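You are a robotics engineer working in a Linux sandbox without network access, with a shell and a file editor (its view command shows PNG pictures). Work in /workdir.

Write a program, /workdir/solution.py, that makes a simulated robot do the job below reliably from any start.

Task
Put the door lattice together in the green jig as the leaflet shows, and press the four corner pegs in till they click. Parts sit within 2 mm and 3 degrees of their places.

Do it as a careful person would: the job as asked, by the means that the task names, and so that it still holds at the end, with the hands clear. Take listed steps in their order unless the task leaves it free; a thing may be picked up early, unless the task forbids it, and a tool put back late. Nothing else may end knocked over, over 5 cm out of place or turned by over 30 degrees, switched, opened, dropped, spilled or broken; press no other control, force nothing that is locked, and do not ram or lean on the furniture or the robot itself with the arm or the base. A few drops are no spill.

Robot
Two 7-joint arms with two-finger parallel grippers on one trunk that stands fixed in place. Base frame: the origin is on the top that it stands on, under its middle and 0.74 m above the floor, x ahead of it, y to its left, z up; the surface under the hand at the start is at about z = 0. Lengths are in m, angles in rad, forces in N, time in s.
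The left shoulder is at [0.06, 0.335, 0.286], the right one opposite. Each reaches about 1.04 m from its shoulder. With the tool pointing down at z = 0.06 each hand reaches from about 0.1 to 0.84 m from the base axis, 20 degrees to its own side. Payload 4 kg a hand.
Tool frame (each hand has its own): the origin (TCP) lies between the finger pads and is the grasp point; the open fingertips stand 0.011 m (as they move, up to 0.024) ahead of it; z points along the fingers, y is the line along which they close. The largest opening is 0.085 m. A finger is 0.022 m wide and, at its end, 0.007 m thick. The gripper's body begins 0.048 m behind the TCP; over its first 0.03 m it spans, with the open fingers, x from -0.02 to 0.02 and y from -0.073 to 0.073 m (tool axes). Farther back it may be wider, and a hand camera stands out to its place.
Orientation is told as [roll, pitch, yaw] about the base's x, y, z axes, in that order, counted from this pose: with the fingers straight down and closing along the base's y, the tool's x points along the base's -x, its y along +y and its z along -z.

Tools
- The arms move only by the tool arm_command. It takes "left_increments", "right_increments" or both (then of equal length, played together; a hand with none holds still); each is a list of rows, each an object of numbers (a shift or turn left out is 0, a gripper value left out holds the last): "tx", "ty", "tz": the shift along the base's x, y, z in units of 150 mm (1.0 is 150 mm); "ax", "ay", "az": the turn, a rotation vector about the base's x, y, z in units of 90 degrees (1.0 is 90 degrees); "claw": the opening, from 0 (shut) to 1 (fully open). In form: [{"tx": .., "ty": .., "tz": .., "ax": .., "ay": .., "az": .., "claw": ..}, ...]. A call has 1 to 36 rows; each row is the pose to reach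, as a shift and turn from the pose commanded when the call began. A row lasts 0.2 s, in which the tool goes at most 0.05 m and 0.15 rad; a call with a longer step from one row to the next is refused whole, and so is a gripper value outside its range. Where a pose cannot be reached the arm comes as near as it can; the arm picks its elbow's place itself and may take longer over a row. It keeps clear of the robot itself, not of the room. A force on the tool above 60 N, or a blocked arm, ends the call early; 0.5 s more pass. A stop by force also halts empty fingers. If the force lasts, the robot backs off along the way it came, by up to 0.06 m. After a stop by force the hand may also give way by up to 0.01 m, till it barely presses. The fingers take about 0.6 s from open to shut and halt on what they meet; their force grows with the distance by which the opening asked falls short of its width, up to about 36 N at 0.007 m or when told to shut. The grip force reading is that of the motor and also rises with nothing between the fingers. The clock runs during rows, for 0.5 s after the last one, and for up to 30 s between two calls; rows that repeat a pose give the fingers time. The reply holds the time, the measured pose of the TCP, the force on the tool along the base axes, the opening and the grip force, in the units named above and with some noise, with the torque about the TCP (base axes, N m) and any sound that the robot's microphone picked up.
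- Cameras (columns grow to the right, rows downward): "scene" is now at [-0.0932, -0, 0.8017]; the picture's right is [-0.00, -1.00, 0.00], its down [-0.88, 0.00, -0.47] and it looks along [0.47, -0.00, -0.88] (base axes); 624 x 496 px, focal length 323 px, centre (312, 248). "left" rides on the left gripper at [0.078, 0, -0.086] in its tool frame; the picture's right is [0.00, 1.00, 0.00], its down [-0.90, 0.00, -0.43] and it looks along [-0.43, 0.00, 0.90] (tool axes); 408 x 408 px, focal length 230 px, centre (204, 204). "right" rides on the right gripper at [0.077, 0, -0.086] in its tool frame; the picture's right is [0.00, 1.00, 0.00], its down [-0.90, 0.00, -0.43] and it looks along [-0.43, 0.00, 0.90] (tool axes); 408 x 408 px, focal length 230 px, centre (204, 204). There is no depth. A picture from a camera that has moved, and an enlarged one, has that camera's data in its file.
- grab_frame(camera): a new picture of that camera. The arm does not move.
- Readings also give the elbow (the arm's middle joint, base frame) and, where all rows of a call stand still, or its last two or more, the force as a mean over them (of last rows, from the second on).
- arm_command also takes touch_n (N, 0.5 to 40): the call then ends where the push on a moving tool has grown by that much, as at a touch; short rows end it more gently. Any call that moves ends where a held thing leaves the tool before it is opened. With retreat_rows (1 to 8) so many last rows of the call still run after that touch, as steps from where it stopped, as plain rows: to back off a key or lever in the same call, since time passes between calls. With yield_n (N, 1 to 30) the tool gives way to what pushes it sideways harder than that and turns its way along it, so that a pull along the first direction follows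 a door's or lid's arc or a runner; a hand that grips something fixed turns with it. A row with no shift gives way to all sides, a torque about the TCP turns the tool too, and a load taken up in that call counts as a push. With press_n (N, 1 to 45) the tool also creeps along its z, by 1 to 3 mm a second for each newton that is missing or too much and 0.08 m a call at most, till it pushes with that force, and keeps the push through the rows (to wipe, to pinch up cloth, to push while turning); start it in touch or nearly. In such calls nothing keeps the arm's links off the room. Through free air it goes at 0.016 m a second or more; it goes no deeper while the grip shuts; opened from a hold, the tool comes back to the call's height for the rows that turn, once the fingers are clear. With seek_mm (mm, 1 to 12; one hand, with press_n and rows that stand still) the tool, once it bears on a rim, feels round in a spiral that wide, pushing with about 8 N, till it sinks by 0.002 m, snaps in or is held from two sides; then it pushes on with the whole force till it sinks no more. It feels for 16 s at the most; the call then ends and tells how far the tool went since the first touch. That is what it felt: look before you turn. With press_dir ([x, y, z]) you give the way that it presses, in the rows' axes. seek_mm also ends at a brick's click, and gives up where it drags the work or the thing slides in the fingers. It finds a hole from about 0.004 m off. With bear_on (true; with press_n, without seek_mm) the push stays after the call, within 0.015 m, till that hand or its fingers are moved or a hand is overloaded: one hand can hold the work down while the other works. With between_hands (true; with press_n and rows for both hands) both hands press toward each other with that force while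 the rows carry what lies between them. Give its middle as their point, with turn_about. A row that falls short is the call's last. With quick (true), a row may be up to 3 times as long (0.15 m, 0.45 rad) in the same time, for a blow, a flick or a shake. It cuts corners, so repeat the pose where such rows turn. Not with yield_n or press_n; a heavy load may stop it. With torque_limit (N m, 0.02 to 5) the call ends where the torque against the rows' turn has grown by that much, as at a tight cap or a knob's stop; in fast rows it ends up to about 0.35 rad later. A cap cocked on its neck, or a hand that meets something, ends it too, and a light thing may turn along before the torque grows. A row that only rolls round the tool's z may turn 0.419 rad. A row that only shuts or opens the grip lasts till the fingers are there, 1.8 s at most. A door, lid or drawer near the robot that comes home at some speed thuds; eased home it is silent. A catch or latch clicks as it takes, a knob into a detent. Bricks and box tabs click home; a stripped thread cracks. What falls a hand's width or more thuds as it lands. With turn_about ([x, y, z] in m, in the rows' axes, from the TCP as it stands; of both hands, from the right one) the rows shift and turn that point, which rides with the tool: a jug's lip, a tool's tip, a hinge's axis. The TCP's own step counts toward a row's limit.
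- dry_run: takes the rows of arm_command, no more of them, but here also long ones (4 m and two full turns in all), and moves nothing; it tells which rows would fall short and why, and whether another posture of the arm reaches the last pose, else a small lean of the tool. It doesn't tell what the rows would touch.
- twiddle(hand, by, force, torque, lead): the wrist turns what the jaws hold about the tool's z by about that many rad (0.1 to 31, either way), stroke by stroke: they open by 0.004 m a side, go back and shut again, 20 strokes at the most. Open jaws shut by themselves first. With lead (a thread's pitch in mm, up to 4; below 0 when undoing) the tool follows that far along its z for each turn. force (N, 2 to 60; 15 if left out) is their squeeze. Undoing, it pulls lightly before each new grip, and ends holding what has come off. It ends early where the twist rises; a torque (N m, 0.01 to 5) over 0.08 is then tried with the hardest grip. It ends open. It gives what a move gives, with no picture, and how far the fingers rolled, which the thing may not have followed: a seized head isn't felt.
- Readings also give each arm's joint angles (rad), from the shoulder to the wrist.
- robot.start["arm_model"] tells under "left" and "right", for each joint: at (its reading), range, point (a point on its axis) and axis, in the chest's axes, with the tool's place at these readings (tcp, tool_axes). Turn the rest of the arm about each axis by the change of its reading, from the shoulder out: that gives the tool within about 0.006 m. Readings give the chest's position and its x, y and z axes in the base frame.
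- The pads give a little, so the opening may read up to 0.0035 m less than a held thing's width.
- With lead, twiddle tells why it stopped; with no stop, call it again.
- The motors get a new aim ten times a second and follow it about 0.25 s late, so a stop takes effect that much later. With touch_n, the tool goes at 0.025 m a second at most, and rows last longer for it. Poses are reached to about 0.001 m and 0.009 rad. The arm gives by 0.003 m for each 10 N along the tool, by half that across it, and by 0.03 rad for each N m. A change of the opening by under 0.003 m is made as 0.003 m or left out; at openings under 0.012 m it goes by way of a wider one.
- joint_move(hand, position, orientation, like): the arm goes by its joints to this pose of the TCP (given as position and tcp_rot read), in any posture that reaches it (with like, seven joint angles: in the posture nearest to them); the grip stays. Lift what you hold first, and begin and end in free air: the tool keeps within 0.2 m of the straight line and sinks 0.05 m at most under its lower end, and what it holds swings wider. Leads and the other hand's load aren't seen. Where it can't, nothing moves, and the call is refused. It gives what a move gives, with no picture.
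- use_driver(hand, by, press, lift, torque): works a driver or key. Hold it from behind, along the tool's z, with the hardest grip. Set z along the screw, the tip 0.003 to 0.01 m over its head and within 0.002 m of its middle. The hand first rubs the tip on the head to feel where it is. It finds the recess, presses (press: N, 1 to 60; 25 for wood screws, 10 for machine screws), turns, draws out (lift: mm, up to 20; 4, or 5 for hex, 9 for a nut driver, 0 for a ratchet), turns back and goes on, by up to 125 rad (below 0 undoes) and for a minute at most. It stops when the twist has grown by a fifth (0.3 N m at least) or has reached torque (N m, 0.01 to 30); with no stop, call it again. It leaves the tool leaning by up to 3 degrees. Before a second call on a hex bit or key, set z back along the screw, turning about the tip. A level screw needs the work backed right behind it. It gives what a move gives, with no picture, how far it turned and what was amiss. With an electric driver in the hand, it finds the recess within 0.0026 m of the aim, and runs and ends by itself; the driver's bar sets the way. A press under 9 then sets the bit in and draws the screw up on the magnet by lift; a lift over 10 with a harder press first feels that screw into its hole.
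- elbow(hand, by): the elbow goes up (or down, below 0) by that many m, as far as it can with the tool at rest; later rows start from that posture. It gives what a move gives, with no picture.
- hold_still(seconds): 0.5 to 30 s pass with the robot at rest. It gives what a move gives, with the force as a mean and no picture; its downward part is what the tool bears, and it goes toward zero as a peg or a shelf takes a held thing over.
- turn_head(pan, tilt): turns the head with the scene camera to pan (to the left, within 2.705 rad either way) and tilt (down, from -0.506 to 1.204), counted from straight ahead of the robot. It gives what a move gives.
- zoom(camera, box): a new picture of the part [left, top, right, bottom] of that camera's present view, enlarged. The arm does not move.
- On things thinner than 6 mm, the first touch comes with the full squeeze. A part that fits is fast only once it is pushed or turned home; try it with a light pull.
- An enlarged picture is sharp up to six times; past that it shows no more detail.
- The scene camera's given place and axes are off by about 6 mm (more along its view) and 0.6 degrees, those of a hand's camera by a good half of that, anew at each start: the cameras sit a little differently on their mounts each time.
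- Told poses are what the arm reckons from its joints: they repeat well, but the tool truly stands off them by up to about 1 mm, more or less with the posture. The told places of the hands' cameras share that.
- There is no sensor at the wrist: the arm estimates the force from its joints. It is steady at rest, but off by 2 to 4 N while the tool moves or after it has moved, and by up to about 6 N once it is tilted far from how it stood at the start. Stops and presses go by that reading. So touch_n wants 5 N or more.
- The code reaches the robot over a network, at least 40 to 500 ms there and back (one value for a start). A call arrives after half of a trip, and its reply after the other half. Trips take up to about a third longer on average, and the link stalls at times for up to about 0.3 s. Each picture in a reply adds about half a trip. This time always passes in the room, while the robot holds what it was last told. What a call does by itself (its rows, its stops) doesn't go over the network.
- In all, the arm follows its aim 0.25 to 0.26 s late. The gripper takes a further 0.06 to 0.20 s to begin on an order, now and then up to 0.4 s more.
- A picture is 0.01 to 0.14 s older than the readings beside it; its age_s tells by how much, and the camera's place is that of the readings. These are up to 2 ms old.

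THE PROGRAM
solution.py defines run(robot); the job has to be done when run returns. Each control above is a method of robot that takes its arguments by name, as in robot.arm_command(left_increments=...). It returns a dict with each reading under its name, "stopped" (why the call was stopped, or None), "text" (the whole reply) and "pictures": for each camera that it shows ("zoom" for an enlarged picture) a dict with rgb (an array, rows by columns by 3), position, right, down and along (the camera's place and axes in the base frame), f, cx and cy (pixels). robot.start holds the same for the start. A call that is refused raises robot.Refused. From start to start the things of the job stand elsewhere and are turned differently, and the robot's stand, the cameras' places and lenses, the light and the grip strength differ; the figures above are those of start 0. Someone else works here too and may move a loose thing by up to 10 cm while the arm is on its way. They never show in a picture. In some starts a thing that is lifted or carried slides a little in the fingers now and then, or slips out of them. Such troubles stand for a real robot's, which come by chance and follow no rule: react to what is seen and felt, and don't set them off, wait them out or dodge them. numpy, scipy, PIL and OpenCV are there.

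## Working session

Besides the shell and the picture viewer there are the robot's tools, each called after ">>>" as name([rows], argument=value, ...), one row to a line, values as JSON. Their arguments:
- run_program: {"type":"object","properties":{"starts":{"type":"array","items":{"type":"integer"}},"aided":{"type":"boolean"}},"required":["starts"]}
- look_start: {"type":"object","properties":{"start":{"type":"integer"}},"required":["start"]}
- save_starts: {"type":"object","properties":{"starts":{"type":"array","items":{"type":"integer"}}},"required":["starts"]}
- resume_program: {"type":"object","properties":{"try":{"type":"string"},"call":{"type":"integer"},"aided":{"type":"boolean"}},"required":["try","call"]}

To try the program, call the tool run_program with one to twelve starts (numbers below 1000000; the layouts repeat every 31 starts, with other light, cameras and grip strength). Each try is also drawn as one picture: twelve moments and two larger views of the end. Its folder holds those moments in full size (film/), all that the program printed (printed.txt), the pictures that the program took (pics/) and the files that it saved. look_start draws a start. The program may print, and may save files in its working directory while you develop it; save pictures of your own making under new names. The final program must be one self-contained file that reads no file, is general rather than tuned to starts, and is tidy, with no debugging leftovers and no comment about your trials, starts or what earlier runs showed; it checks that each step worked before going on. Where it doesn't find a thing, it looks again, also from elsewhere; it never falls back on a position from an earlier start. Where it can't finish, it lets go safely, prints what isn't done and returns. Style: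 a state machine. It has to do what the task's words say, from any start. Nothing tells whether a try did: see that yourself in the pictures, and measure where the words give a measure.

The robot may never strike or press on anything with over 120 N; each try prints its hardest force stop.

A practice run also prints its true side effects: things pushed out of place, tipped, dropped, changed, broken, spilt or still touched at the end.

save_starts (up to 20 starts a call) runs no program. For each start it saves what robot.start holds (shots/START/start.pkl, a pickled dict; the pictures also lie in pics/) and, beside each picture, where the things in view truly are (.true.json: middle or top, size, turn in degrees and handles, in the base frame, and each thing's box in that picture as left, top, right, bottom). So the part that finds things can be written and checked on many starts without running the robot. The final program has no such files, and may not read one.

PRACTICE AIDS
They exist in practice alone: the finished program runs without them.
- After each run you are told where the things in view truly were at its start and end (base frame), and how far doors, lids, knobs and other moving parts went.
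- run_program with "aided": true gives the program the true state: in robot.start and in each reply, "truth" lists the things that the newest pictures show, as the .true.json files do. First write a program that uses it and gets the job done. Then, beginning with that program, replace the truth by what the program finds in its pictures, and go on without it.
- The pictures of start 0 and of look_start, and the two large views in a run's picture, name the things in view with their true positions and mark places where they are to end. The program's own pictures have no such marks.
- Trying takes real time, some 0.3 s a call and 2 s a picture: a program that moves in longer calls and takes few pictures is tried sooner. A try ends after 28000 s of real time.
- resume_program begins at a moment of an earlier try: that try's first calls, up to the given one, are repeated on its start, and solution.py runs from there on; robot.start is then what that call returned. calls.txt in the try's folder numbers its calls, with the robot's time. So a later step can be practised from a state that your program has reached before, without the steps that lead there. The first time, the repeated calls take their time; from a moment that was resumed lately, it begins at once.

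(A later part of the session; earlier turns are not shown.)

```bash
cd /workdir && sed -n 520,640p src/h_job.py && cat src/e_arm.py
```

```text
        if aside < 2.5 * MM and proud < (2.2 if self.presses else 1.5) * MM:
            return self.succeed()
        if aside < 2.5 * MM and proud < 0.01 and self.presses < 2:
            self.presses += 1
            self.press_down(place, [10 + 10 * self.presses])
            return self.check
        self.reject()
        raise Trouble(f"a {NAMES[place.kind]} does not lie in its place", [placed.middle])

    def view_of_hole(self):
        parts = self.arm.load + [self.place.seen_from(self.bench.jig)]
        return self.arm.view(np.vstack([part.corners for part in parts]))

    def insert(self):
        """Aim the peg's tip at its hole, start it in and let go. Feel for a hole that has been missed before."""
        arm, bench = self.arm, self.bench

        def depth():
            return PEG_START - (arm.tool[2, 3] - self.tool_goal()[2, 3])

        arm.settle(self.tool_goal(PEG_START + 0.014), 0.5 * MM)
        bench.locate_jig(self.view_of_hole(), arm.load, 0.5, bench.stile_under(self.place))
        arm.settle(self.tool_goal(PEG_START + 3 * MM))
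        arm.lower(self.tool_goal(), 7, 0.003)
        log('   insert', depth() * 1000, (arm.tool[:3, 3] - self.tool_goal()[:3, 3]) * 1000, arm.read('contact_force'))  #DEV
        if depth() < 2 * MM and self.place in self.missed:
            arm.play([arm.tool] * 3, press_n=8, seek_mm=3, press_dir=[0, 0, -1])
            log('   seek', depth() * 1000, arm.rig.readings['stopped'])  #DEV
            if self.peg_has_turned(self.view_of_hole(), 0.35):
                arm.rise(0.03)
                raise Trouble("a peg has turned in the fingers")
        for force in (12, 18):
            if 2 * MM < depth() < 6 * MM:
                arm.lower(shifted(arm.tool, UP * (depth() - PEG_START - 4 * MM)), force, 0.002)
                log('   deeper', depth() * 1000, (arm.tool[:3, 3] - self.tool_goal()[:3, 3]) * 1000, arm.read('contact_force'))  #DEV
        if depth() < 4 * MM:
            self.missed.append(self.place)
            arm.rise(0.03)
            raise Trouble("a peg does not go into its hole")
        return self.leave()

    def gauge_peg(self):
        """How far the peg is off its hole and how far it stands proud, seen from over it or else from two sides."""
        bench, view = self.bench, self.view_of_hole()
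        bench.locate_jig(view, mark=bench.stile_under(self.place))
        errors = bench.measure(self.place, [(view, bench.jig)])
        return errors if max(errors) < math.inf else self.gauge(self.place)

    def press_peg(self):
        """Press the peg, harder and harder, till it clicks and is seen to be home."""
        tool, clicks = self.on_top(self.tops(self.place)[0]), self.rig.clicks
        self.travel(self.arm, tool @ pose((0, 0, -0.045)), 0.0)
        for turn, forces in enumerate(((14, 28, 40), (40, None), (None,), ())):
            aside, proud = self.gauge_peg()
            if proud < 1.8 * MM and (self.rig.clicks > clicks or turn > 1):
                return self.succeed()
            if aside > 2.5 * MM or not forces:
                break
            self.press_down(self.place, forces)
        self.arm.mishaps.append(tool)
        self.reject()
        raise Trouble("a peg is not home in its hole", self.tops(self.place))

    # -- states: mishaps and the end

    def recover(self):
        """Get the hands clear and empty, and look again."""
        for arm in self.rig.arms:
            if arm.cramped:
                arm.unwind()
            elif arm.tool[2, 3] < 0.09:
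                arm.rise(0.04)
            if arm.held:
                self.arm = arm
                return self.lay_down
        return self.setup or self.due or (self.comb if self.suspects else self.survey)

    def faults(self):
        """The filled places whose parts are not seen to be home, neither from round the lattice nor close by."""
        jig = self.bench.jig
        corners = carry(jig, [(x, y, 0.03) for x in (-0.14, 0.14) for y in (-0.11, 0.11)])
        sightings = self.sight_lattice(corners, jig[:3, 0]) + self.sight_lattice(corners, jig[:3, 1])
        doubtful = [place for place in self.bench.filled if max(self.bench.measure(place, sightings)) > 2.2 * MM]
        return [place for place in doubtful if max(self.gauge(place)) > 2.2 * MM]

    def inspect(self):
        """Look over the finished lattice, press down what stands proud, and fetch a top bar that has come out."""
        faults = self.faults()
        for place in faults:
            self.press_down(place, [30])
        faults = faults and self.faults()
        for place in faults:
            self.bench.filled.remove(place)
        self.inspections += 1
        if faults and self.inspections < 3 and all(place in self.bench.steps[4] for place in faults):
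            self.suspects += [place.seen_from(self.bench.jig).middle for place in faults]
            return self.comb
        return self.finish

    def finish(self):
        """Let go safely, clear the hands, and tell what is not done."""
        for arm in sorted(self.rig.arms, key=lambda arm: not arm.held):
            with contextlib.suppress(Trouble, self.rig.robot.Refused):
                if arm.held:
                    arm.lower(shifted(arm.tool, -UP * (arm.load[0].corners[:, 2].min() + 3 * MM)), 7)
                    arm.let_go(arm.gap + RELEASE)
                    arm.rise(0.05)
                if self.bench:
                    self.park(arm)
        if self.due:
            self.reject()
        wanted = (self.bench or Bench(None, [])).wanted
        if wanted:
            print("Not in place:", ", ".join(f"{wanted.count(kind)} x {NAMES[kind]}" for kind in dict.fromkeys(wanted)))
        else:
            print("The lattice is together and its pegs are home.")


def run(robot):
    robot = dev_wrap(robot)  #DEV
    Job(robot).run()


# ---------------------------------------------------------------- arms

TOOL_DOWN = np.diag([-1.0, 1.0, -1.0])
FULL_GAP = 85.3 * MM
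UPPER_ARM, FOREARM, WRIST_TO_TCP = 0.4208, 0.3144, 0.3095


class Trouble(Exception):
    """A step cannot be done as things stand. spots are where a part may now lie astray."""

    def __init__(self, text, spots=()):
        super().__init__(text)
        self.spots = list(spots)


def stance(xyz, yaw, tilt=0.0, roll=0.0):
    """A tool pose. The camera is on the side behind the yaw; a tilt above 0 raises it over the fingers."""
    T = pose(xyz)
    T[:3, :3] = Rotation.from_euler("xyz", [roll, tilt, yaw]).as_matrix() @ TOOL_DOWN
    return T


def angles_of(tool):
    """Yaw, tilt and roll of a tool pose."""
    return Rotation.from_matrix(tool[:3, :3] @ TOOL_DOWN).as_euler("xyz")[::-1]


def apart(a, b):
    """How far two poses are apart, counting a turn as the shift that it makes 0.1 m from the axis."""
    return max(np.linalg.norm(a[:3, 3] - b[:3, 3]), 0.1 * np.linalg.norm(a[:3, :3] - b[:3, :3]) / math.sqrt(2))


def eased(count):
    t = np.arange(1, count + 1) / count
    return 0.5 * t + 0.25 * (1 - np.cos(math.pi * t))


def straight(start, goal, step, turn_step=0.11):
    """Poses on the straight way from start to goal, starting and ending gently."""
    shift, turn = goal[:3, 3] - start[:3, 3], turn_of(goal @ inverse(start))
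    count = int(max(np.linalg.norm(shift) / step, np.linalg.norm(turn) / turn_step)) + 1
    out = []
    for t in eased(count):
        T = pose(turn=turn * t) @ start
        T[:3, 3] = start[:3, 3] + shift * t
        out.append(T)
    return out


class Arm:
    """One arm: where it can reach, and its moves."""

    def __init__(self, rig, name):
        self.rig, self.name = rig, name
        self.side = 1 if name == "left" else -1
        model = rig.robot.start["arm_model"][name]
        self.limits = np.array(model["range"])
        self.shoulder = np.array(rig.readings["chest position"]) + [*model["point"][0][:2], 0]
        self.parking = stance(self.shoulder + [0.04, self.side * 0.325, -0.025], math.pi)
        self.camera = Camera()
        self.lens = View(rig.robot.start["pictures"][name], self.camera)
        self.mount = inverse(self.tool) @ self.lens.told
        self.held, self.mishaps, self.holds = None, [], []

    def read(self, what):
        return self.rig.readings[f"{self.name}_{what}"]

    @property
    def tool(self):
        roll, tilt, yaw = self.read("tcp_rot")
        return stance(self.read("position"), yaw, tilt, roll)

    @property
    def gap(self):
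        return self.read("finger_gap")

    @property
    def cramped(self):
        """Whether a joint stands at an end of its range."""
        return np.abs(self.limits - np.array(self.read("joint angles"))[:, None]).min() < 0.08

    def posture(self, tool):
        """With the elbow up: the wrist's distance from the shoulder, and the last three joints' angles."""
        along = tool[:3, 2]
        to_wrist = tool[:3, 3] - WRIST_TO_TCP * along - self.shoulder
        span = np.linalg.norm(to_wrist)
        normal = unit(np.cross(UP, to_wrist))
        cos = np.clip((span ** 2 + FOREARM ** 2 - UPPER_ARM ** 2) / (2 * span * FOREARM), -1, 1)
        forearm = (cos * to_wrist + math.sqrt(1 - cos ** 2) * np.cross(normal, to_wrist)) / span
        hinge = unit(np.cross(forearm, along))
        swing = math.atan2(np.cross(normal, hinge) @ forearm, normal @ hinge)
        twist = math.atan2(np.cross(-hinge, tool[:3, 1]) @ along, -hinge @ tool[:3, 1])
        return span, swing, math.acos(np.clip(forearm @ along, -1, 1)), twist

    def joints(self, tool):
        """The seven joint angles for a pose, with the elbow up."""
        span, swing, bend, twist = self.posture(tool)
        x, y, z = tool[:3, 3] - WRIST_TO_TCP * tool[:3, 2] - self.shoulder
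        lift = math.acos(np.clip((span ** 2 + UPPER_ARM ** 2 - FOREARM ** 2) / (2 * span * UPPER_ARM), -1, 1))
        fold = math.acos(np.clip((span ** 2 - UPPER_ARM ** 2 - FOREARM ** 2) / (2 * UPPER_ARM * FOREARM), -1, 1))
        return [-self.side * math.atan2(y, x), math.atan2(math.hypot(x, y), z) - lift, 0.0, fold,
                self.side * swing, bend, self.side * twist]

    def repose(self, goal):
        """Go to a pose in free air by the joints, ending with the elbow up; failing that, on an arc."""
        try:
            self.rig.call("joint_move", hand=self.name, position=[float(v) for v in goal[:3, 3]],
                          orientation=[float(v) for v in angles_of(goal)[::-1]], like=self.joints(goal))
        except self.rig.robot.Refused:
            self.play(self.swing(self.tool, goal, 0.035))

    def unwind(self):
        """Rise above the leaflet, and there take up the posture with the elbow up afresh."""
        self.rise(max(0.0, 0.32 - self.tool[2, 3]))
        self.repose(self.tool)

    def straighten(self):
        """Bring the elbow back up where it has wandered aside, and the shoulder back where it has turned over."""
        tool = self.tool
        if abs(self.read("joint angles")[2]) > 0.6:
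            before = self.read("joint angles")  #DEV
            with contextlib.suppress(self.rig.robot.Refused):
                self.rig.call("elbow", hand=self.name, by=0.2)
            log('   elbow', self.name, np.array(before), np.array(self.read("joint angles")))  #DEV
        if abs(self.read("joint angles")[2]) > 1.8:
            self.unwind()
            self.line(tool)
            log('   unwound', self.name, np.array(self.read("joint angles")))  #DEV

    def strain(self, tool):
        """0 for an easy pose; it grows near the joints' limits, the robot's body and past mishaps, up to inf."""
        span, swing, bend, twist = self.posture(tool)
        x, y, _ = tool[:3, 3] - WRIST_TO_TCP * tool[:3, 2] - self.shoulder
        inward = -self.side * math.atan2(y, x)
        from_twin = math.hypot(x, y + 2 * self.shoulder[1])
        # With a tilted hand the elbow swings out: that needs more room, and takes over some of the last joint's turn.
        least_span, most_twist = 0.305 + 0.05 * tool[2, 2], 3.0 + 0.25 * tool[2, 2]
        spare = min((span - least_span) / 0.05, (0.715 - span) / 0.06, (bend - 0.2) / 0.3, (1.95 - bend) / 0.3,
                    (2.0 - abs(swing)) / 0.8, (most_twist - abs(twist)) / 0.6, (1.3 - inward) / 0.4,
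                    (from_twin - 0.2) / 0.1)
        if spare < 0:
            return math.inf
        return max(0.0, 1 - spare) ** 2 + 2 * sum(apart(tool, T) < 0.02 for T in self.mishaps)

    def effort(self, tool):
        """The strain of working at a pose, to which the hand comes from above."""
        return max(self.strain(tool), self.strain(shifted(tool, 0.06 * UP)))

    def swing(self, start, goal, step):
        """Poses from start to goal on an arc round the shoulder, turning the way that the wrist allows."""
        def polar(T):
            x, y, z = T[:3, 3] - [*self.shoulder[:2], 0]
            return np.array([math.hypot(x, y), math.atan2(y, x), z, *angles_of(T)])

        def between(a, b):
            length = max(np.linalg.norm([b[0] - a[0], (b[1] - a[1]) * max(a[0], b[0]), b[2] - a[2]]) / step,
                         np.abs(b[3:] - a[3:]).sum() / 0.11)
            return [stance((self.shoulder[0] + r * math.cos(az), self.shoulder[1] + r * math.sin(az), z), *turns)
                    for r, az, z, *turns in a + np.outer(eased(int(length) + 1), b - a)]

        def jump(poses):
            twists = [self.posture(T)[3] for T in [start] + poses]
            return np.abs(np.diff(twists)).max()

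        a, b = polar(start), polar(goal)
        b[3] = a[3] + wrap(b[3] - a[3])
        short_way = between(a, b)
        if jump(short_way) < 2.5:
            return short_way
        b[3] -= math.copysign(2 * math.pi, b[3] - a[3])
        return min(short_way, between(a, b), key=jump)

    def sees(self, tool, points, gap):
        """Which points the camera would see from a tool pose."""
        points = carry(inverse(tool), points)
        seen = carry(inverse(self.mount @ self.camera.correction), points)
        inside = self.lens.shows(self.lens.pixels(seen), 12)
        return inside & (gripper_body(round(gap / MM)).strike(self.mount[:3, 3], points) > 1)

    def view(self, points=None):
        """A picture from the hand; with points, one that is enlarged round them."""
        box = None
        if points is not None:
            size = self.lens.size[0]
            uv = self.lens.pixels(carry(inverse(self.tool @ self.mount @ self.camera.correction), points))
            half = np.clip(np.ptp(uv, axis=0).max() / 2 + 30, size / 6, size / 2)
            middle = np.clip((uv.min(axis=0) + uv.max(axis=0)) / 2, half, size - half)
            box = [*(middle - half), *(middle + half)]
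        return self.rig.view(self.name, self.camera, box, [(gripper_body(round(self.gap / MM)), self.tool)])

    @property
    def load(self):
        """What the hand holds, as a list of things in the base frame."""
        return [self.held.seen_from(self.tool)] if self.held else []

    @property
    def upright_load(self):
        """The held thing as it would be turned with the hand straight down."""
        return self.held.seen_from(stance((0, 0, 0), 0))

    @property
    def outfit(self):
        """The hand and what it holds, as things that may be in the other hand's way."""
        return [Thing("hand", self.tool)] + self.load

    def play(self, poses, gap=None, **options):
        """Move through the poses. Returns why the move was stopped, or None."""
        base = self.tool
        while poses:
            rows = []
            for T in poses[:36]:
                turn = turn_of(T @ inverse(base))
                if np.linalg.norm(turn) > 2.9:
                    break
                values = [*(T[:3, 3] - base[:3, 3]) / 0.15, *turn / (math.pi / 2)]
                rows.append(dict(zip(("tx", "ty", "tz", "ax", "ay", "az"), map(float, values))))
                if gap is not None:
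                    rows[-1]["claw"] = float(np.clip(gap / FULL_GAP, 0, 1))
            before = self.load
            stopped = self.rig.call("arm_command", **{f"{self.name}_increments": rows}, **options)["stopped"]
            if self.held and self.gap < 2.5 * MM:
                last_seen, self.held = (self.load + before if stopped else before + self.load), None
                raise Trouble(f"a {NAMES[last_seen[0].kind]} slipped out of the fingers",
                              [thing.middle for thing in last_seen])
            if stopped:
                return stopped
            base, poses = poses[len(rows) - 1], poses[len(rows):]
        return None

    def line(self, goal, step=0.02, gap=None, **options):
        return self.play(straight(self.tool, goal, step) + [goal], gap, **options)

    def grip(self, gap):
        return self.play([self.tool] * 2, gap)

    def rise(self, by, gap=None):
        return self.line(shifted(self.tool, UP * by), gap=gap)

    def miss(self, goal):
        """How far the hand is from a pose, where height and lean count little."""
        shift, turn = goal[:3, 3] - self.tool[:3, 3], turn_of(goal @ inverse(self.tool))
        return max(np.linalg.norm(shift * [1, 1, 0.3]), np.linalg.norm(turn * [0.03, 0.03, 0.1]))

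    def settle(self, goal, within=0.25 * MM):
        """Go to a pose close by, and correct what is left."""
        for slack in np.array([0, 0, 0.15, 0.3, 0.5]) * MM:
            if self.miss(goal) > within + slack and self.line(goal, 0.01):
                raise Trouble("the hand met something")
        if self.miss(goal) > 2 * MM:
            self.mishaps.append(goal)
            raise Trouble("the hand does not reach its pose")

    def back_off(self, by):
        return self.line(self.tool @ pose((0, 0, -by)))

    def lower(self, goal, force, step=0.005):
        """Go down to a pose till that force is met (None: the arm's limit). Returns how far the hand stays above."""
        poses = straight(self.tool, goal, step) + [goal]
        stopped = self.play(poses, touch_n=force) if force else self.play(poses + [goal] * 10)
        above = self.tool[2, 3] - goal[2, 3]
        if not stopped and above > 8 * MM:
            # Rows count from the pose last commanded, so the part of it that was not followed is taken back.
            self.rise(above)
        return above

    def take(self, thing, width, opening):
        """Shut the fingers on a thing; open them again if they do not find its width."""
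        self.grip(0)
        log('   grip', self.gap * 1000, self.read('grasp_force'), self.read('contact_force'))  #DEV
        if abs(self.gap - width + MM) < 3 * MM:
            self.held = thing.held_by(self.tool)
            self.holds.append(self.held.middle)
        else:
            self.grip(opening)
        return self.held is not None

    def let_go(self, gap):
        self.held = None
        self.grip(gap)


class Rig:
    """The robot: its latest readings, its arms and its cameras."""

    def __init__(self, robot):
        self.robot, self.readings = robot, dict(robot.start)
        self.arms = [Arm(self, name) for name in ("left", "right")]
        self.posts = [Thing("trunk", np.eye(4))] + [Thing("post", flat(*arm.shoulder[:2])) for arm in self.arms]
        self.camera, self.clicks = Camera(), 0

    def other(self, arm):
        return next(other for other in self.arms if other is not arm)

    def call(self, control, **arguments):
        reply = getattr(self.robot, control)(**arguments)
        self.readings.update(reply)
        sounds = [line for line in reply["text"].split("\n") if line.startswith("heard")]
        self.clicks += any("snap" in sound or "click" in sound for sound in sounds)
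        return reply

    def view(self, name, camera, box=None, blockers=()):
        if box is None:
            picture = self.robot.grab_frame(camera=name)["pictures"][name]
        else:
            picture = self.robot.zoom(camera=name, box=[float(v) for v in box])["pictures"]["zoom"]
        return View(picture, camera, [(post.body, post.pose) for post in self.posts] + list(blockers))

    def scene_views(self, jig):
        """Enlarged pictures from the head that cover the bench round the jig."""
        whole, views = self.view("scene", self.camera), []
        for xs in ((0.0, 0.34), (0.28, 0.66)):
            for ys in np.array([(0.22, 0.68), (-0.24, 0.24), (-0.68, -0.22)]) + jig[1, 3]:
                uv = np.clip(whole.project([(x, y, 0) for x in xs for y in ys]), 0, whole.size)
                if np.ptp(uv, axis=0).min() > 20:
                    views.append(self.view("scene", self.camera, [*uv.min(axis=0), *uv.max(axis=0)]))
        return views
```

```bash
cd /workdir && cat src/f_bench.py src/z_dev.py ed.py replay.py; ls runs | tail -20
```

```text
# ---------------------------------------------------------------- what is known of the table

def share_seen(points, views, others=()):
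    return np.any([view.shows(view.project(points)) & ~view.hidden(points, others) for view in views], axis=0).mean()


def shown_well(thing, views, others):
    """Whether the views show a thing whole and, for a bar, far enough from the side to tell where its notches are."""
    across = np.cross(UP, thing.pose[:3, 0])
    aslant = [view for view in views
              if thing.kind not in BARS or abs(unit(view.eye[:3, 3] - thing.middle) @ across) > 0.2]
    ends = thing.spine(5 * MM if thing.kind in BARS else 0) + UP * 5 * MM
    return bool(aslant) and share_seen(ends, aslant, others) == 1


class Bench:
    """The jig, the places in it that are filled, what lies loose, and what stands in the way.

    calibrated is the jig's pose for all cameras; jig is that pose, or one that suits the latest close view.
    """

    def __init__(self, jig, walls):
        self.calibrated, self.jig, self.walls = jig, jig, walls
        self.steps, self.filled, self.loose = lattice_places(), [], []

    @property
    def built(self):
        return jig_things(self.jig) + [place.seen_from(self.jig) for place in self.filled]

    @property
    def everything(self):
        return self.walls + self.built + self.loose

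    @property
    def strays(self):
        """The loose things that lie on the jig or on each other, the highest first."""
        return sorted((thing for thing in self.loose if thing.aloft), key=lambda thing: -thing.middle[2])

    @property
    def wanted(self):
        """The kinds of all the parts that are not in yet."""
        return [place.kind for step in self.steps for place in step if place not in self.filled]

    def open_places(self):
        """The empty places of the first step that is not complete."""
        for step in self.steps:
            places = [place for place in step if place not in self.filled]
            if places:
                return places
        return []

    def track(self, views):
        """Follow the loose things that the views show, and forget those that have gone. Returns those still there."""
        fixed, kept, there = self.walls + self.built, [], []
        for thing in self.loose:
            if share_seen(thing.spine(), views, fixed) < 0.3:
                kept.append(thing)
                continue
            fresh, result = follow(thing, views, fixed + [other for other in self.loose if other is not thing])
            if result.support > 0.55:
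                there.append(fresh if result.doubt[:2].max() < MM else thing)
        self.loose = kept + there
        return there

    def update(self, views):
        """Bring the loose things up to date where the views show the table. Returns those that they show well."""
        fixed = self.walls + self.built
        tracked = [thing for thing in self.track(views) if shown_well(thing, views, fixed)]
        kept = [thing for thing in self.loose if thing.aloft or thing not in tracked]
        found = find_loose(views, fixed + kept)
        found += [thing for thing in tracked if not thing.aloft and clearance(thing.spine(-4 * MM), found) > 2 * MM]
        self.loose = kept + found
        return [thing for thing in self.loose
                if thing in tracked or (thing in found and shown_well(thing, views, fixed))]

    def locate_jig(self, view, others=(), doubt=1.0, mark=None):
        """Fit the jig, or a part in it as a mark, to a view from a hand, so that its pose suits that camera there."""
        into, parts = inverse(view.eye), jig_things(np.eye(4)) + self.filled

        def sight(part):
            rest = [other.seen_from(self.jig) for other in parts if other is not part] + self.loose + list(others)
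            return Sight(view, part.body, lambda values: into @ moved(self.jig, values) @ part.pose, rest)

        spread = doubt * np.array([2 * MM, 2 * MM, 0.7 * MM, 0.002, 0.002, 0.01])
        result = fit([sight(part) for part in ([mark] if mark else parts[:2])], spread, (5 * MM * doubt, 2 * MM, MM),
                     spread * [2, 2, 0, 0, 0, 0] if mark else None)
        log('   jig', result.values * 1000, result.doubt * 1000, '%.2f' % result.support, result.count)  #DEV
        if result.support > 0.5:
            seen = moved(self.jig, result.values)
            self.jig = flat(*seen[:3, 3], heading(seen))
        show(view, self.built + list(others), 'jig')  #DEV
        return result.support > 0.5

    def sightings(self, views):
        """The views that show the jig, each with the jig's pose in it."""
        return [(view, self.jig) for view in views if self.locate_jig(view)]

    def stile_under(self, place):
        stiles = [part for part in self.filled if part.kind == "stile"]
        return min(stiles, key=lambda stile: abs(stile.middle[0] - place.middle[0]))

    def measure(self, place, sightings):
        """How far the part of a place is off sideways and how far it stands proud (inf if it is not seen there)."""
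        def sight(view, jig):
            into = inverse(view.eye) @ jig
            rest = [part.seen_from(jig) for part in jig_things(np.eye(4)) + self.filled if part is not place]
            return Sight(view, place.body, lambda values: into @ moved(start, values), rest + self.loose)

        if place.kind == "peg":
            start = shifted(place.pose, UP * 6 * MM)
            spread, search = [0.4 * MM, 0.4 * MM, 6 * MM, 0.03, 0.03, FIXED], [0, 0, 9 * MM, 0, 0, 0]
        else:
            start, tip = place.pose, np.abs(place.pose[1::-1, 0])
            spread, search = [2 * MM, 2 * MM, 4 * MM, *(0.003 + 0.03 * tip), 0.02], None
        result = fit([sight(*sighting) for sighting in sightings], spread, (8 * MM, 4 * MM, 2 * MM, MM), search)
        seen = Thing(place.kind, moved(start, result.values), result.support)
        log('   measure', place.kind, place.middle * 1000, (seen.spine(0, 2) - place.spine(0, 2)).ravel() * 1000, result.doubt * 1000, '%.2f' % result.support, result.count)  #DEV
        for view, jig in sightings: show(view, [seen.seen_from(jig)], 'measure')  #DEV
        error = seen.spine(0, 2) - place.spine(0, 2)
        return (np.abs(error[:, :2]).max(), error[:, 2].max()) if result.support > 0.6 else (math.inf, math.inf)


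import pickle, os
np.set_printoptions(precision=2, suppress=True, linewidth=200)
_LOG = None
def log(*a):
    global _LOG
    if _LOG is None: _LOG = open('log.txt', 'w')
    print(*a, file=_LOG, flush=True)
def show(view, things, name): pass
def desc(t):
    z = t.pose[2, 2]; st = 'U' if z > .7 else 'D' if z < -.7 else 'S'
    return f"{t.kind}{st}({t.middle[0]*1000:.0f},{t.middle[1]*1000:.0f},{t.middle[2]*1000:.0f} q{t.quality:.2f})"
class dev_wrap:
    def __init__(self, robot):
        self._r = robot; self.start = robot.start; self.Refused = robot.Refused; self._n = 0
        self._f = open('replies.pkl', 'wb'); self._put('start', {}, dict(robot.start))
    def _put(self, name, kw, rep):
        rep = dict(rep)
        if rep.get('pictures'): rep['pictures'] = {k: {a: b for a, b in p.items() if a != 'rgb'} for k, p in rep['pictures'].items()}
        pickle.dump((name, kw, rep), self._f); self._f.flush()
    def __getattr__(self, name):
        def call(**kw):
            self._n += 1
            rep = getattr(self._r, name)(**kw); self._put(name, kw, rep)
            if name in ('grab_frame', 'zoom'): log('   pic', self._n, name)
            elif rep.get('stopped') or 'sound' in rep.get('text', '') or 'heard' in rep.get('text', ''): log('   call', self._n, name, '|', rep.get('stopped'), '|', [l for l in rep['text'].split('\n') if not l.startswith(('left_', 'right_', 'chest', 'head', 't:'))])
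            return rep
        return call
RESUME = None
def save_state(job):
    b = job.bench; allp = [p for s in b.steps for p in s]
    pickle.dump(dict(jig=b.calibrated, walls=[(t.kind, t.pose) for t in b.walls], loose=[(t.kind, t.pose) for t in b.loose], filled=[allp.index(p) for p in b.filled],
        cams=[(c.correction, c.table_colour) for c in (job.rig.camera, job.rig.arms[0].camera, job.rig.arms[1].camera)], readings={k: v for k, v in job.rig.readings.items() if k != 'pictures'}),
        open('state%d.pkl' % job.rig.robot._n, 'wb'))
    log('   saved', job.rig.robot._n)
def load_state(job):
    if not RESUME: return None
    d = pickle.load(open(RESUME, 'rb')); b = job.bench = Bench(d['jig'], [Thing(*t) for t in d['walls']])
    allp = [p for s in b.steps for p in s]; b.filled = [allp[i] for i in d['filled']]; b.loose = [Thing(*t) for t in d['loose']]
    for c, v in zip((job.rig.camera, job.rig.arms[0].camera, job.rig.arms[1].camera), d['cams']): c.correction, c.table_colour = v
    job.rig.call('hold_still', seconds=0.5)
    return job.survey
DROP_RATE = 0.0
DROP_KINDS = ('rail', 'dark', 'stile', 'pale', 'peg')
_drops = dict(rng=None, n=0)
def dev_drop(job, arm, poses):
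    if not (DROP_RATE and arm.held and poses and len(poses) > 8 and arm.held.kind in DROP_KINDS): return
    if _drops['rng'] is None: _drops['rng'] = np.random.default_rng(int(job.rig.robot.start['left_position'][0] * 1e4) + int(job.rig.robot.start['right_position'][2] * 1e4))
    rng = _drops['rng']; u, v = rng.random(2)
    if u > DROP_RATE / (1 + job.tries // 3): return
    k = int(3 + v * (min(len(poses), 30) - 4)); base = arm.tool; rows = []
    for i, T in enumerate(poses[:k + 2]):
        turn = turn_of(T @ inverse(base))
        if np.linalg.norm(turn) > 2.9: break
        rows.append(dict(zip(("tx", "ty", "tz", "ax", "ay", "az"), map(float, [*(T[:3, 3] - base[:3, 3]) / 0.15, *turn / (math.pi / 2)]))))
    rows[-3]['claw'] = float((arm.gap + 0.004 + 0.008 * rng.random()) / FULL_GAP)
    job.rig.call('arm_command', **{f'{arm.name}_increments': rows}); log('   DEVDROP', arm.held.kind, arm.load[0].middle * 1000)
    arm.grip(0); raise Trouble('dev drop kept')
def sub(f,a,b,n=1):
    f='/workdir/src/'+f; s=open(f).read(); assert s.count(a)>=1,(f,a)
    if n==1: assert s.count(a)==1,(f,a,s.count(a))
    open(f,'w').write(s.replace(a,b))
def between(f,a,b,new):
    f='/workdir/src/'+f; s=open(f).read(); i=s.index(a); j=s.index(b,i) if b else len(s); open(f,'w').write(s[:i]+new+s[j:])
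"""Replay a recorded run offline: python3 replay.py runs/NNN_startS [from_call to_call] ; draws overlays to pics/ov"""
import sys,os,glob,pickle,time,json,shutil,numpy as np,cv2
from PIL import Image
from rp import replies
d=os.path.abspath(sys.argv[1]); lo=int(sys.argv[2]) if len(sys.argv)>2 else 10**9; hi=int(sys.argv[3]) if len(sys.argv)>3 else 10**9
src=sys.argv[4] if len(sys.argv)>4 else d+'/solution.py'
R=replies(d); F=sorted(glob.glob(d+'/pics/*.png')); st={f.split('_')[-1][:-4]:f for f in F if os.path.basename(f).startswith('000_')}
F=[f for f in F if not os.path.basename(f).startswith('000_')]; meta=[json.load(open(f[:-4]+'.json')) for f in F]
k=0
for i,(n,kw,rep) in enumerate(R):
    for cam,p in (rep.get('pictures') or {}).items():
        if i==0: p['rgb']=np.array(Image.open(st[cam]).convert('RGB')) if cam in st else np.zeros((408,408,3),np.uint8)
        else:
            while k<len(F) and not(np.allclose(meta[k]['position'],p['position'],atol=1e-6) and abs(meta[k]['cx']-p['cx'])<1e-3 and abs(meta[k]['cy']-p['cy'])<1e-3): k+=1
            p['file']=F[k]; k+=1
class Done(BaseException): pass
class Fake:
    class Refused(Exception): pass
    start=R[0][2]; n=0
    def __getattr__(s,name):
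        def call(**kw):
            Fake.n+=1
            if Fake.n>=len(R) or Fake.n>hi: raise Done
            if R[Fake.n][0]!=name: print('diverged at',Fake.n,name,R[Fake.n][0]); raise Done
            rep=R[Fake.n][2]
            for p in (rep.get('pictures') or {}).values(): p['rgb']=np.array(Image.open(p['file']).convert('RGB'))
            return rep
        return call
shutil.rmtree('/workdir/pics/ov',ignore_errors=True); os.makedirs('/workdir/pics/ov',exist_ok=True); os.makedirs('/tmp/rp',exist_ok=True); os.chdir('/tmp/rp')
import types; mod=types.ModuleType('sol'); sys.modules['sol']=mod; G=mod.__dict__; exec(compile(open(src).read(),src,'exec'),G)
COL=dict(rail=(255,0,0),stile=(255,160,0),dark=(255,0,255),pale=(0,255,255),peg=(0,255,0),block=(80,80,255)); cnt=[0]
def show(v,things,name):
    if Fake.n<lo: return
    S=1.5; im=(255*np.clip(v.rgb*1.5/255,0,1)**0.85).astype(np.uint8); im=cv2.resize(im,None,fx=S,fy=S,interpolation=cv2.INTER_CUBIC)
    for t in things:
        if t.body.colour is None: continue
        o=G['Outline'](v,t.body,G['inverse'](v.eye)@t.pose,[u for u in things if u is not t],0.001)
        for u in o.uv: cv2.circle(im,(int((u[0]*S-.5)*16),int((u[1]*S-.5)*16)),14,COL.get(t.kind,(255,255,255)),-1,cv2.LINE_AA,4)
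    cv2.putText(im,f'{Fake.n} {name}',(5,15),0,0.5,(255,255,0)); cnt[0]+=1
    Image.fromarray(im).save(f'/workdir/pics/ov/{cnt[0]:03d}_{Fake.n}_{name}.png')
G['show']=show
t0=time.time()
try:
    if os.environ.get('PROF'):
        import cProfile,pstats; pr=cProfile.Profile(); pr.enable()
    G['run'](Fake())
except Done: pass
if os.environ.get('PROF'): pr.disable(); pstats.Stats(pr).sort_stats('cumtime').print_stats(30)
print('replayed',Fake.n,'cpu %.0f'%(time.time()-t0))
fs=sorted(glob.glob('/workdir/pics/ov/*.png'))[:9]
if fs:
    ims=[np.array(Image.open(f)) for f in fs]; h=max(i.shape[0] for i in ims); w=max(i.shape[1] for i in ims); c=min(3,len(ims))
    W=np.zeros((h*((len(ims)+c-1)//c),w*c,3),np.uint8)
    for k,i in enumerate(ims): W[(k//c)*h:(k//c)*h+i.shape[0],(k%c)*w:(k%c)*w+i.shape[1]]=i
    Image.fromarray(W).save('/workdir/pics/a.png')
025_start21
026_start104
026_start21
026_start24
026_start55
026_start86
027_start12
027_start55
027_start62
028_start26
028_start27
028_start28
028_start29
028_start30
030_start27
031_start30
032_start27
032_start30
032_start58
032_start61
```

```bash
cd /workdir && grep -n "calib\|errand\|turned\|TROUBLE\|laid\|grip\|travel" runs/032_start27/log.txt | sed -n '1,20p;70,190p' | cut -c1-220
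```

```text
10:STATE calibrate t 20 tries 0
11:   travel left [ 297.  -206.5  220. ] [-160.    0.    0.] 46 miss 0.8 None
13:   travel left [ 297.  -186.5  200. ] [110.  20.  -0.] 19 miss 1.1 None
15:   travel left [ 297.  -286.5  220. ] [20.  0.  0.] 19 miss 0.8 None
17:   travel left [ 297.  -306.5  120. ] [60.  0.  0.] 8 miss 0.4 None
19:   calib [ 300.6  -301.97   -0.11] 1.5595 [ 1.58 -4.13  1.44 -5.16  3.83  5.36] [0.72 0.43 0.37 1.18 2.47 3.7  0.23 0.12 0.39 4.19] 0.8426966292134831
20:   travel left [100.1 655.  260.8] [180.   0.   0.] 54 miss 0.5 None
21:   travel right [ 300.6  -401.97  219.89] [160.   0.   0.] 13 miss 0.7 None
23:   travel right [ 300.6  -421.97  199.89] [-110.   20.    0.] 19 miss 0.7 None
25:   travel right [ 300.6  -241.97  219.89] [-20.   0.   0.] 19 miss 0.7 None
27:   travel right [ 300.6  -221.97  119.89] [-60.   0.   0.] 8 miss 0.6 None
29:   calib [ 299.27 -301.17    0.  ] 1.5617 [  3.39   3.08  -2.92   1.78 -12.12  11.08] [0.58 0.43 0.39 1.07 1.95 2.07 0.1  0.12 0.4  2.46] 0.9044025157232705
33:   errand right railU(323,-23,9 q1.00) carry [  0. -88.  21.] cost 0.63 open 32 [174.51   0.    -0.  ] [-42.     0.    20.44]
35:   travel right [ 359.73 -127.59  207.42] [174.51 -10.     0.  ] 23 miss 0.6 None
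40:   errand right railU(321,-24,9 q0.93) carry [  0. -88.  21.] cost 0.63 open 32 [174.47   0.    -0.  ] [-42.    -0.    20.44]
42:   travel right [362.76 -27.78  59.44] [174.47   0.    -0.  ] 7 miss 0.8 None
46:   grip 20.0 34.5 [-1.5, -3.9, 1.5]
48:   travel right [ 386.62 -344.13  106.1 ] [89.53 -0.23 -0.11] 17 miss 0.6 None
62:   travel right [ 222.44 -333.3   209.59] [ 60.01 -10.    -0.  ] 8 miss 0.7 None
64:   travel right [ 505.48 -306.22  149.59] [150.01 -10.     0.  ] 16 miss 0.9 None
299:   grip 12.0 34.4 [0.7, -2.7, 0.4]
301:   travel right [ 328.96 -277.45  108.6 ] [179.49 -14.9   -0.29] 17 miss 0.8 None
314:   travel right [ 305.91 -393.6   149.64] [150.09 -10.     0.  ] 7 miss 0.9 None
316:   travel right [ 308.79 -162.99  149.64] [-149.91  -10.      0.  ] 11 miss 0.6 None
323:   errand right paleU(127,-724,9 q0.98) carry [-24.   0.  21.] cost 0.66 open 24 [  9.51 -15.     0.  ] [-22.41   0.    29.45]
325:   travel right [ 171.35 -817.27  180.51] [ 9.51 10.    0.  ] 36 miss 0.8 None
331:   errand right paleU(130,-725,9 q0.83) carry [-24.   0.  21.] cost 0.66 open 24 [  9.46 -15.     0.  ] [-22.41  -0.    29.45]
333:   travel right [ 137.49 -621.13  210.51] [ 9.46 10.    0.  ] 7 miss 0.7 None
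338:   errand right paleU(128,-725,9 q0.99) carry [-24.   0.  21.] cost 0.66 open 24 [  9.59 -15.    -0.  ] [-22.41   0.    29.45]
340:   travel right [  98.97 -729.93   61.65] [  9.59 -15.    -0.  ] 8 miss 0.8 None
344:   grip 12.0 34.4 [-2.2, -4.5, 0.3]
346:   travel right [ 328.27 -325.85  108.4 ] [179.48 -15.01   0.11] 31 miss 0.8 None
359:   travel right [ 305.72 -441.82  149.55] [150.32 -10.     0.  ] 7 miss 0.6 None
361:   travel right [ 308.9  -211.22  149.55] [-149.68  -10.      0.  ] 11 miss 0.7 None
369:   errand right paleU(247,-867,9 q0.89) carry [-72.   0.  21.] cost 0.76 open 24 [134.42 -15.     0.  ] [-22.41   0.    29.45]
371:   travel right [ 297.74 -777.07  180.51] [134.42  10.     0.  ] 25 miss 0.7 None
376:   errand right paleU(245,-865,9 q0.90) carry [-72.   0.  21.] cost 0.74 open 24 [134.39 -15.     0.  ] [-22.41   0.    29.45]
378:   travel right [ 156.11 -918.39  210.51] [134.39  10.     0.  ] 8 miss 0.8 None
383:   errand right paleU(247,-866,9 q0.92) carry [-72.   0.  21.] cost 0.76 open 24 [134.49 -15.    -0.  ] [-22.41   0.    29.45]
385:   travel right [ 267.44 -887.16   61.65] [134.49 -15.    -0.  ] 8 miss 0.8 None
389:   grip 12.0 34.5 [-2.3, -1.9, -0.5]
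391:   travel right [ 327.93 -373.33  109.1 ] [179.6  -14.73  -0.11] 25 miss 0.6 None
403:   travel right [ 306.23 -488.9   149.77] [150.32 -10.     0.  ] 7 miss 0.8 None
405:   travel right [ 308.6  -258.28  149.77] [-149.68  -10.      0.  ] 11 miss 1.2 None
412:   errand right darkD(246,36,9 q0.90) carry [  0. -44.  21.] cost 1.03 open 24 [174.36 -15.    -0.  ] [-45.59  -0.    35.66]
414:   travel right [281.85 -68.46 207.42] [174.36 -10.     0.  ] 8 miss 0.6 None
419:   errand right darkD(244,35,9 q0.99) carry [  0. -44.  21.] cost 1.03 open 24 [174.28 -15.     0.  ] [-45.59  -0.    35.66]
421:   travel right [297.46  29.43  61.65] [174.28 -15.     0.  ] 8 miss 0.5 None
425:   grip 12.0 34.8 [-0.3, -1.6, 1.5]
427:   travel right [ 342.85 -354.98  109.2 ] [ 89.5  -14.78   0.11] 18 miss 1.0 None
439:   travel right [ 240.41 -300.04  209.65] [-179.47  -10.      0.  ] 17 miss 1.3 None
441:   travel right [ 461.09 -307.39  149.65] [150.53 -10.     0.  ] 8 miss 1.1 None
448:   errand right darkD(271,104,9 q0.99) carry [ 0. 44. 21.] cost 1.43 open 24 [173.48 -25.    -0.  ] [-42.23   0.    45.05]
450:   travel right [305.45  -1.29 207.42] [173.48 -10.     0.  ] 12 miss 1.1 None
455:   errand right darkD(270,105,9 q1.00) carry [ 0. 44. 21.] cost 1.43 open 24 [173.4 -25.   -0. ] [-42.23   0.    45.05]
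457:   travel right [327.32  98.16  61.98] [173.4 -25.   -0. ] 8 miss 0.9 None
461:   grip 12.0 34.9 [-1.2, -0.8, -0.4]
463:   travel right [ 255.8 -243.3  108.9] [-90.29 -25.21  -0.  ] 20 miss 0.8 None
476:   travel right [ 375.71 -296.95  149.77] [-149.78  -10.      0.  ] 14 miss 0.7 None
482:   errand right pegS(354,-732,7 q0.89) lay_down None cost 2.51 open 26 [108.7 -22.5   0. ] [ 5.08  0.   20.25]
484:   travel right [ 356.02 -691.45  178.61] [108.7  10.    0. ] 21 miss 1.3 None
489:   errand right pegS(421,-711,7 q1.00) lay_down None cost 2.51 open 26 [149.58 -22.5    0.  ] [ 5.08  0.   20.25]
491:   travel right [ 423.68 -713.03   57.75] [149.58 -22.5    0.  ] 14 miss 0.7 None
495:   grip 14.1 34.8 [-0.3, -3.2, 1.4]
497:   travel right [341.65 -79.03  57.4 ] [-135.2   -22.4     0.52] 42 miss 0.8 None
499:   laid 3.9000015807797714 [-0.5, -0.7, -0.5]
502:   errand left pegS(340,-81,7 q1.00) carry [118. -88.  30.] cost 0.71 open 26 [ 45.  -22.5   0. ] [-5.08 -0.   24.46]
504:   travel right [ 100.1 -655.   260.8] [180.   0.   0.] 27 miss 1.0 None
505:   travel left [350.23 -44.39 207.66] [45. 10.  0.] 34 miss 0.8 None
511:   errand left pegS(342,-81,7 q0.86) carry [118. -88.  30.] cost 0.69 open 26 [ 45.67 -22.5    0.  ] [-5.08 -0.   24.46]
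513:   travel left [332.62 -91.54  57.75] [ 45.67 -22.5    0.  ] 8 miss 1.1 None
517:   grip 14.1 34.3 [-0.1, 0.0, 1.5]
519:   travel left [ 403.99 -171.04   97.05] [39.44 67.48 -0.15] 19 miss 0.6 None
521:   turned (array([-0.  ,  0.01, -0.  ]), np.float64(0.8888888888888888))
530:TROUBLE a peg does not go into its hole 
533:   travel left [309.24 225.49  59.03] [ 89.5  -18.79  -0.13] 25 miss 0.8 None
535:   laid 2.869079885654352 [-2.1, 0.3, 2.0]
538:   errand left pegS(310,237,7 q1.00) carry [118. -88.  30.] cost 0.11 open 26 [ 90.  -22.5  -0. ] [-5.08  0.   24.46]
540:   travel left [296.9  252.02 177.66] [90. 10. -0.] 7 miss 1.3 None
545:   errand left pegS(308,239,7 q0.93) carry [118. -88.  30.] cost 0.11 open 26 [ 92.03 -22.5    0.  ] [-5.08  0.   24.46]
547:   travel left [308.2  224.63  57.75] [ 92.03 -22.5    0.  ] 8 miss 1.2 None
551:   grip 14.1 35.0 [-2.5, 0.1, 2.6]
553:   travel left [ 403.52 -171.09   97.26] [39.69 67.6  -0.06] 27 miss 0.7 None
555:   turned (array([ 0., -0., -0.]), np.float64(0.8867924528301887))
564:   travel left [ 386.29 -185.45  110.46] [39.59  0.    0.  ] 12 miss 1.0 None
568:   travel left [ 388.6  -183.74   85.42] [39.71  0.    0.  ] 2 miss 0.6 None
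580:   errand right pegS(353,-730,7 q1.00) lay_down None cost 2.51 open 26 [109.85 -22.5    0.  ] [ 5.08  0.   20.25]
582:   travel left [100.1 655.  260.8] [180.   0.   0.] 45 miss 0.5 None
583:   travel right [ 354.56 -689.67  178.61] [109.85  10.    -0.  ] 14 miss 0.6 None
588:   errand right pegS(353,-731,7 q1.00) lay_down None cost 2.51 open 26 [107.84 -22.5    0.  ] [ 5.08  0.   20.25]
590:   travel right [ 354.22 -733.63   57.75] [107.84 -22.5    0.  ] 8 miss 1.0 None
594:   grip 14.1 35.0 [-1.9, -1.0, 0.8]
596:   travel right [343.61 -81.45  57.  ] [179.86 -22.8   -0.4 ] 42 miss 0.4 None
598:   laid 3.900001555637609 [-0.7, -1.4, -0.1]
601:   errand left pegS(340,-81,7 q1.00) carry [-118.   88.   30.] cost 0.84 open 26 [ -0.  -22.5   0. ] [-5.08  0.   24.46]
603:   travel right [ 100.1 -655.   260.8] [180.   0.   0.] 26 miss 0.9 None
604:   travel left [374.59 -99.33 207.66] [-0. 10.  0.] 38 miss 1.0 None
610:   errand left pegS(343,-80,7 q0.96) carry [-118.   88.   30.] cost 0.82 open 26 [  1.32 -22.5    0.  ] [-5.08  0.   24.46]
612:   travel left [328.8  -80.72  57.75] [  1.32 -22.5    0.  ] 8 miss 1.0 None
616:   grip 14.1 34.6 [-1.0, -0.7, 2.2]
618:   travel left [ 224.22 -402.72   96.54] [48.84 67.83 -0.46] 27 miss 0.5 None
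620:   turned (array([-0.01,  0.17,  0.  ]), np.float64(0.8939393939393939))
623:   travel left [309.49 227.55  59.5 ] [ 89.4  -21.94   0.29] 28 miss 0.8 None
625:   laid 2.0996467545126225 [-2.5, -0.3, 2.8]
628:   errand left pegS(310,239,7 q1.00) carry [-118.   88.   30.] cost 0.21 open 26 [ 90.  -22.5  -0. ] [-5.08  0.   24.46]
630:   travel left [329.77 269.64 147.66] [90. 10. -0.] 8 miss 0.5 None
635:   errand left pegS(310,240,7 q0.93) carry [-118.   88.   30.] cost 0.22 open 26 [ 89.79 -22.5    0.  ] [-5.08  0.   24.46]
637:   travel left [309.63 225.75  57.75] [ 89.79 -22.5    0.  ] 8 miss 0.4 None
641:   grip 14.1 34.5 [-1.4, -0.1, 1.7]
643:   travel left [ 223.84 -402.39   97.5 ] [50.03 67.42 -0.03] 29 miss 0.8 None
645:   turned (array([-0.01,  0.09,  0.  ]), np.float64(0.9473684210526315))
648:   travel left [308.95 225.02  59.06] [ 89.76 -22.96  -0.57] 28 miss 0.6 None
650:   laid 2.742923853098458 [-2.7, -0.5, 2.1]
653:   errand left pegS(310,239,7 q1.00) carry [-118.   88.   30.] cost 0.21 open 26 [ 90.  -22.5  -0. ] [-5.08  0.   24.46]
655:   travel left [296.9  253.65 177.66] [90. 10. -0.] 8 miss 0.8 None
660:   errand left pegS(308,241,7 q0.75) carry [-118.   88.   30.] cost 0.22 open 26 [ 92.53 -22.5    0.  ] [-5.08  0.   24.46]
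662:   travel left [308.73 227.16  57.75] [ 92.53 -22.5    0.  ] 8 miss 0.7 None
666:   grip 13.6 34.4 [-1.4, 0.6, 2.5]
668:   travel left [ 223.17 -402.88   97.17] [48.36 67.36 -1.21] 29 miss 0.6 None
670:   turned (array([-0.01,  0.14,  0.  ]), np.float64(0.8813559322033898))
673:   travel left [309.09 224.88  58.41] [ 89.29 -22.83   0.03] 28 miss 1.1 None
675:   laid 2.792915417393342 [-1.6, -1.2, 3.2]
678:   errand left pegS(310,239,7 q1.00) carry [-118.   88.   30.] cost 0.21 open 26 [ 90.  -22.5  -0. ] [-5.08  0.   24.46]
680:   travel left [315.64 245.92 207.66] [90. 10. -0.] 8 miss 0.6 None
685:   errand left pegS(308,241,7 q0.79) carry [-118.   88.   30.] cost 0.22 open 26 [ 92.05 -22.5    0.  ] [-5.08  0.   24.46]
687:   travel left [308.2  226.7   57.75] [ 92.05 -22.5    0.  ] 8 miss 0.9 None
691:   grip 14.1 34.7 [-1.9, -0.1, 1.9]
693:   travel left [ 223.81 -402.37   97.31] [49.41 67.48  0.04] 29 miss 0.7 None
695:   turned (array([-0.01,  0.13,  0.  ]), np.float64(0.896551724137931))
698:   travel left [309.31 224.91  59.68] [ 90.09 -21.17   0.13] 28 miss 1.3 None
700:   laid 2.2195226048186134 [-1.4, 0.1, 2.8]
703:   errand left pegS(310,239,7 q1.00) carry [-118.   88.   30.] cost 0.21 open 26 [ 90.  -22.5  -0. ] [-5.08  0.   24.46]
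705:   travel left [329.17 266.88 147.66] [90. 10. -0.] 8 miss 0.7 None
710:   errand left pegS(307,239,7 q0.96) carry [-118.   88.   30.] cost 0.22 open 26 [ 89.98 -22.5   -0.  ] [-5.08  0.   24.46]
712:   travel left [306.98 225.34  57.75] [ 89.98 -22.5   -0.  ] 8 miss 0.6 None
716:   grip 13.6 34.4 [-2.5, 0.8, 2.2]
718:   travel left [ 223.49 -402.89   97.51] [49.85 67.48  0.23] 29 miss 0.6 None
720:   turned (array([-0.  ,  0.09, -0.  ]), np.float64(0.7833333333333333))
723:   travel left [308.9  223.63  55.99] [ 90.17 -31.89  -0.24] 28 miss 0.9 None
725:   laid 4.906170019332242 [-1.8, 0.7, 4.2]
728:   errand left pegS(310,239,7 q1.00) carry [-118.   88.   30.] cost 0.21 open 26 [ 90.  -22.5  -0. ] [-5.08  0.   24.46]
```

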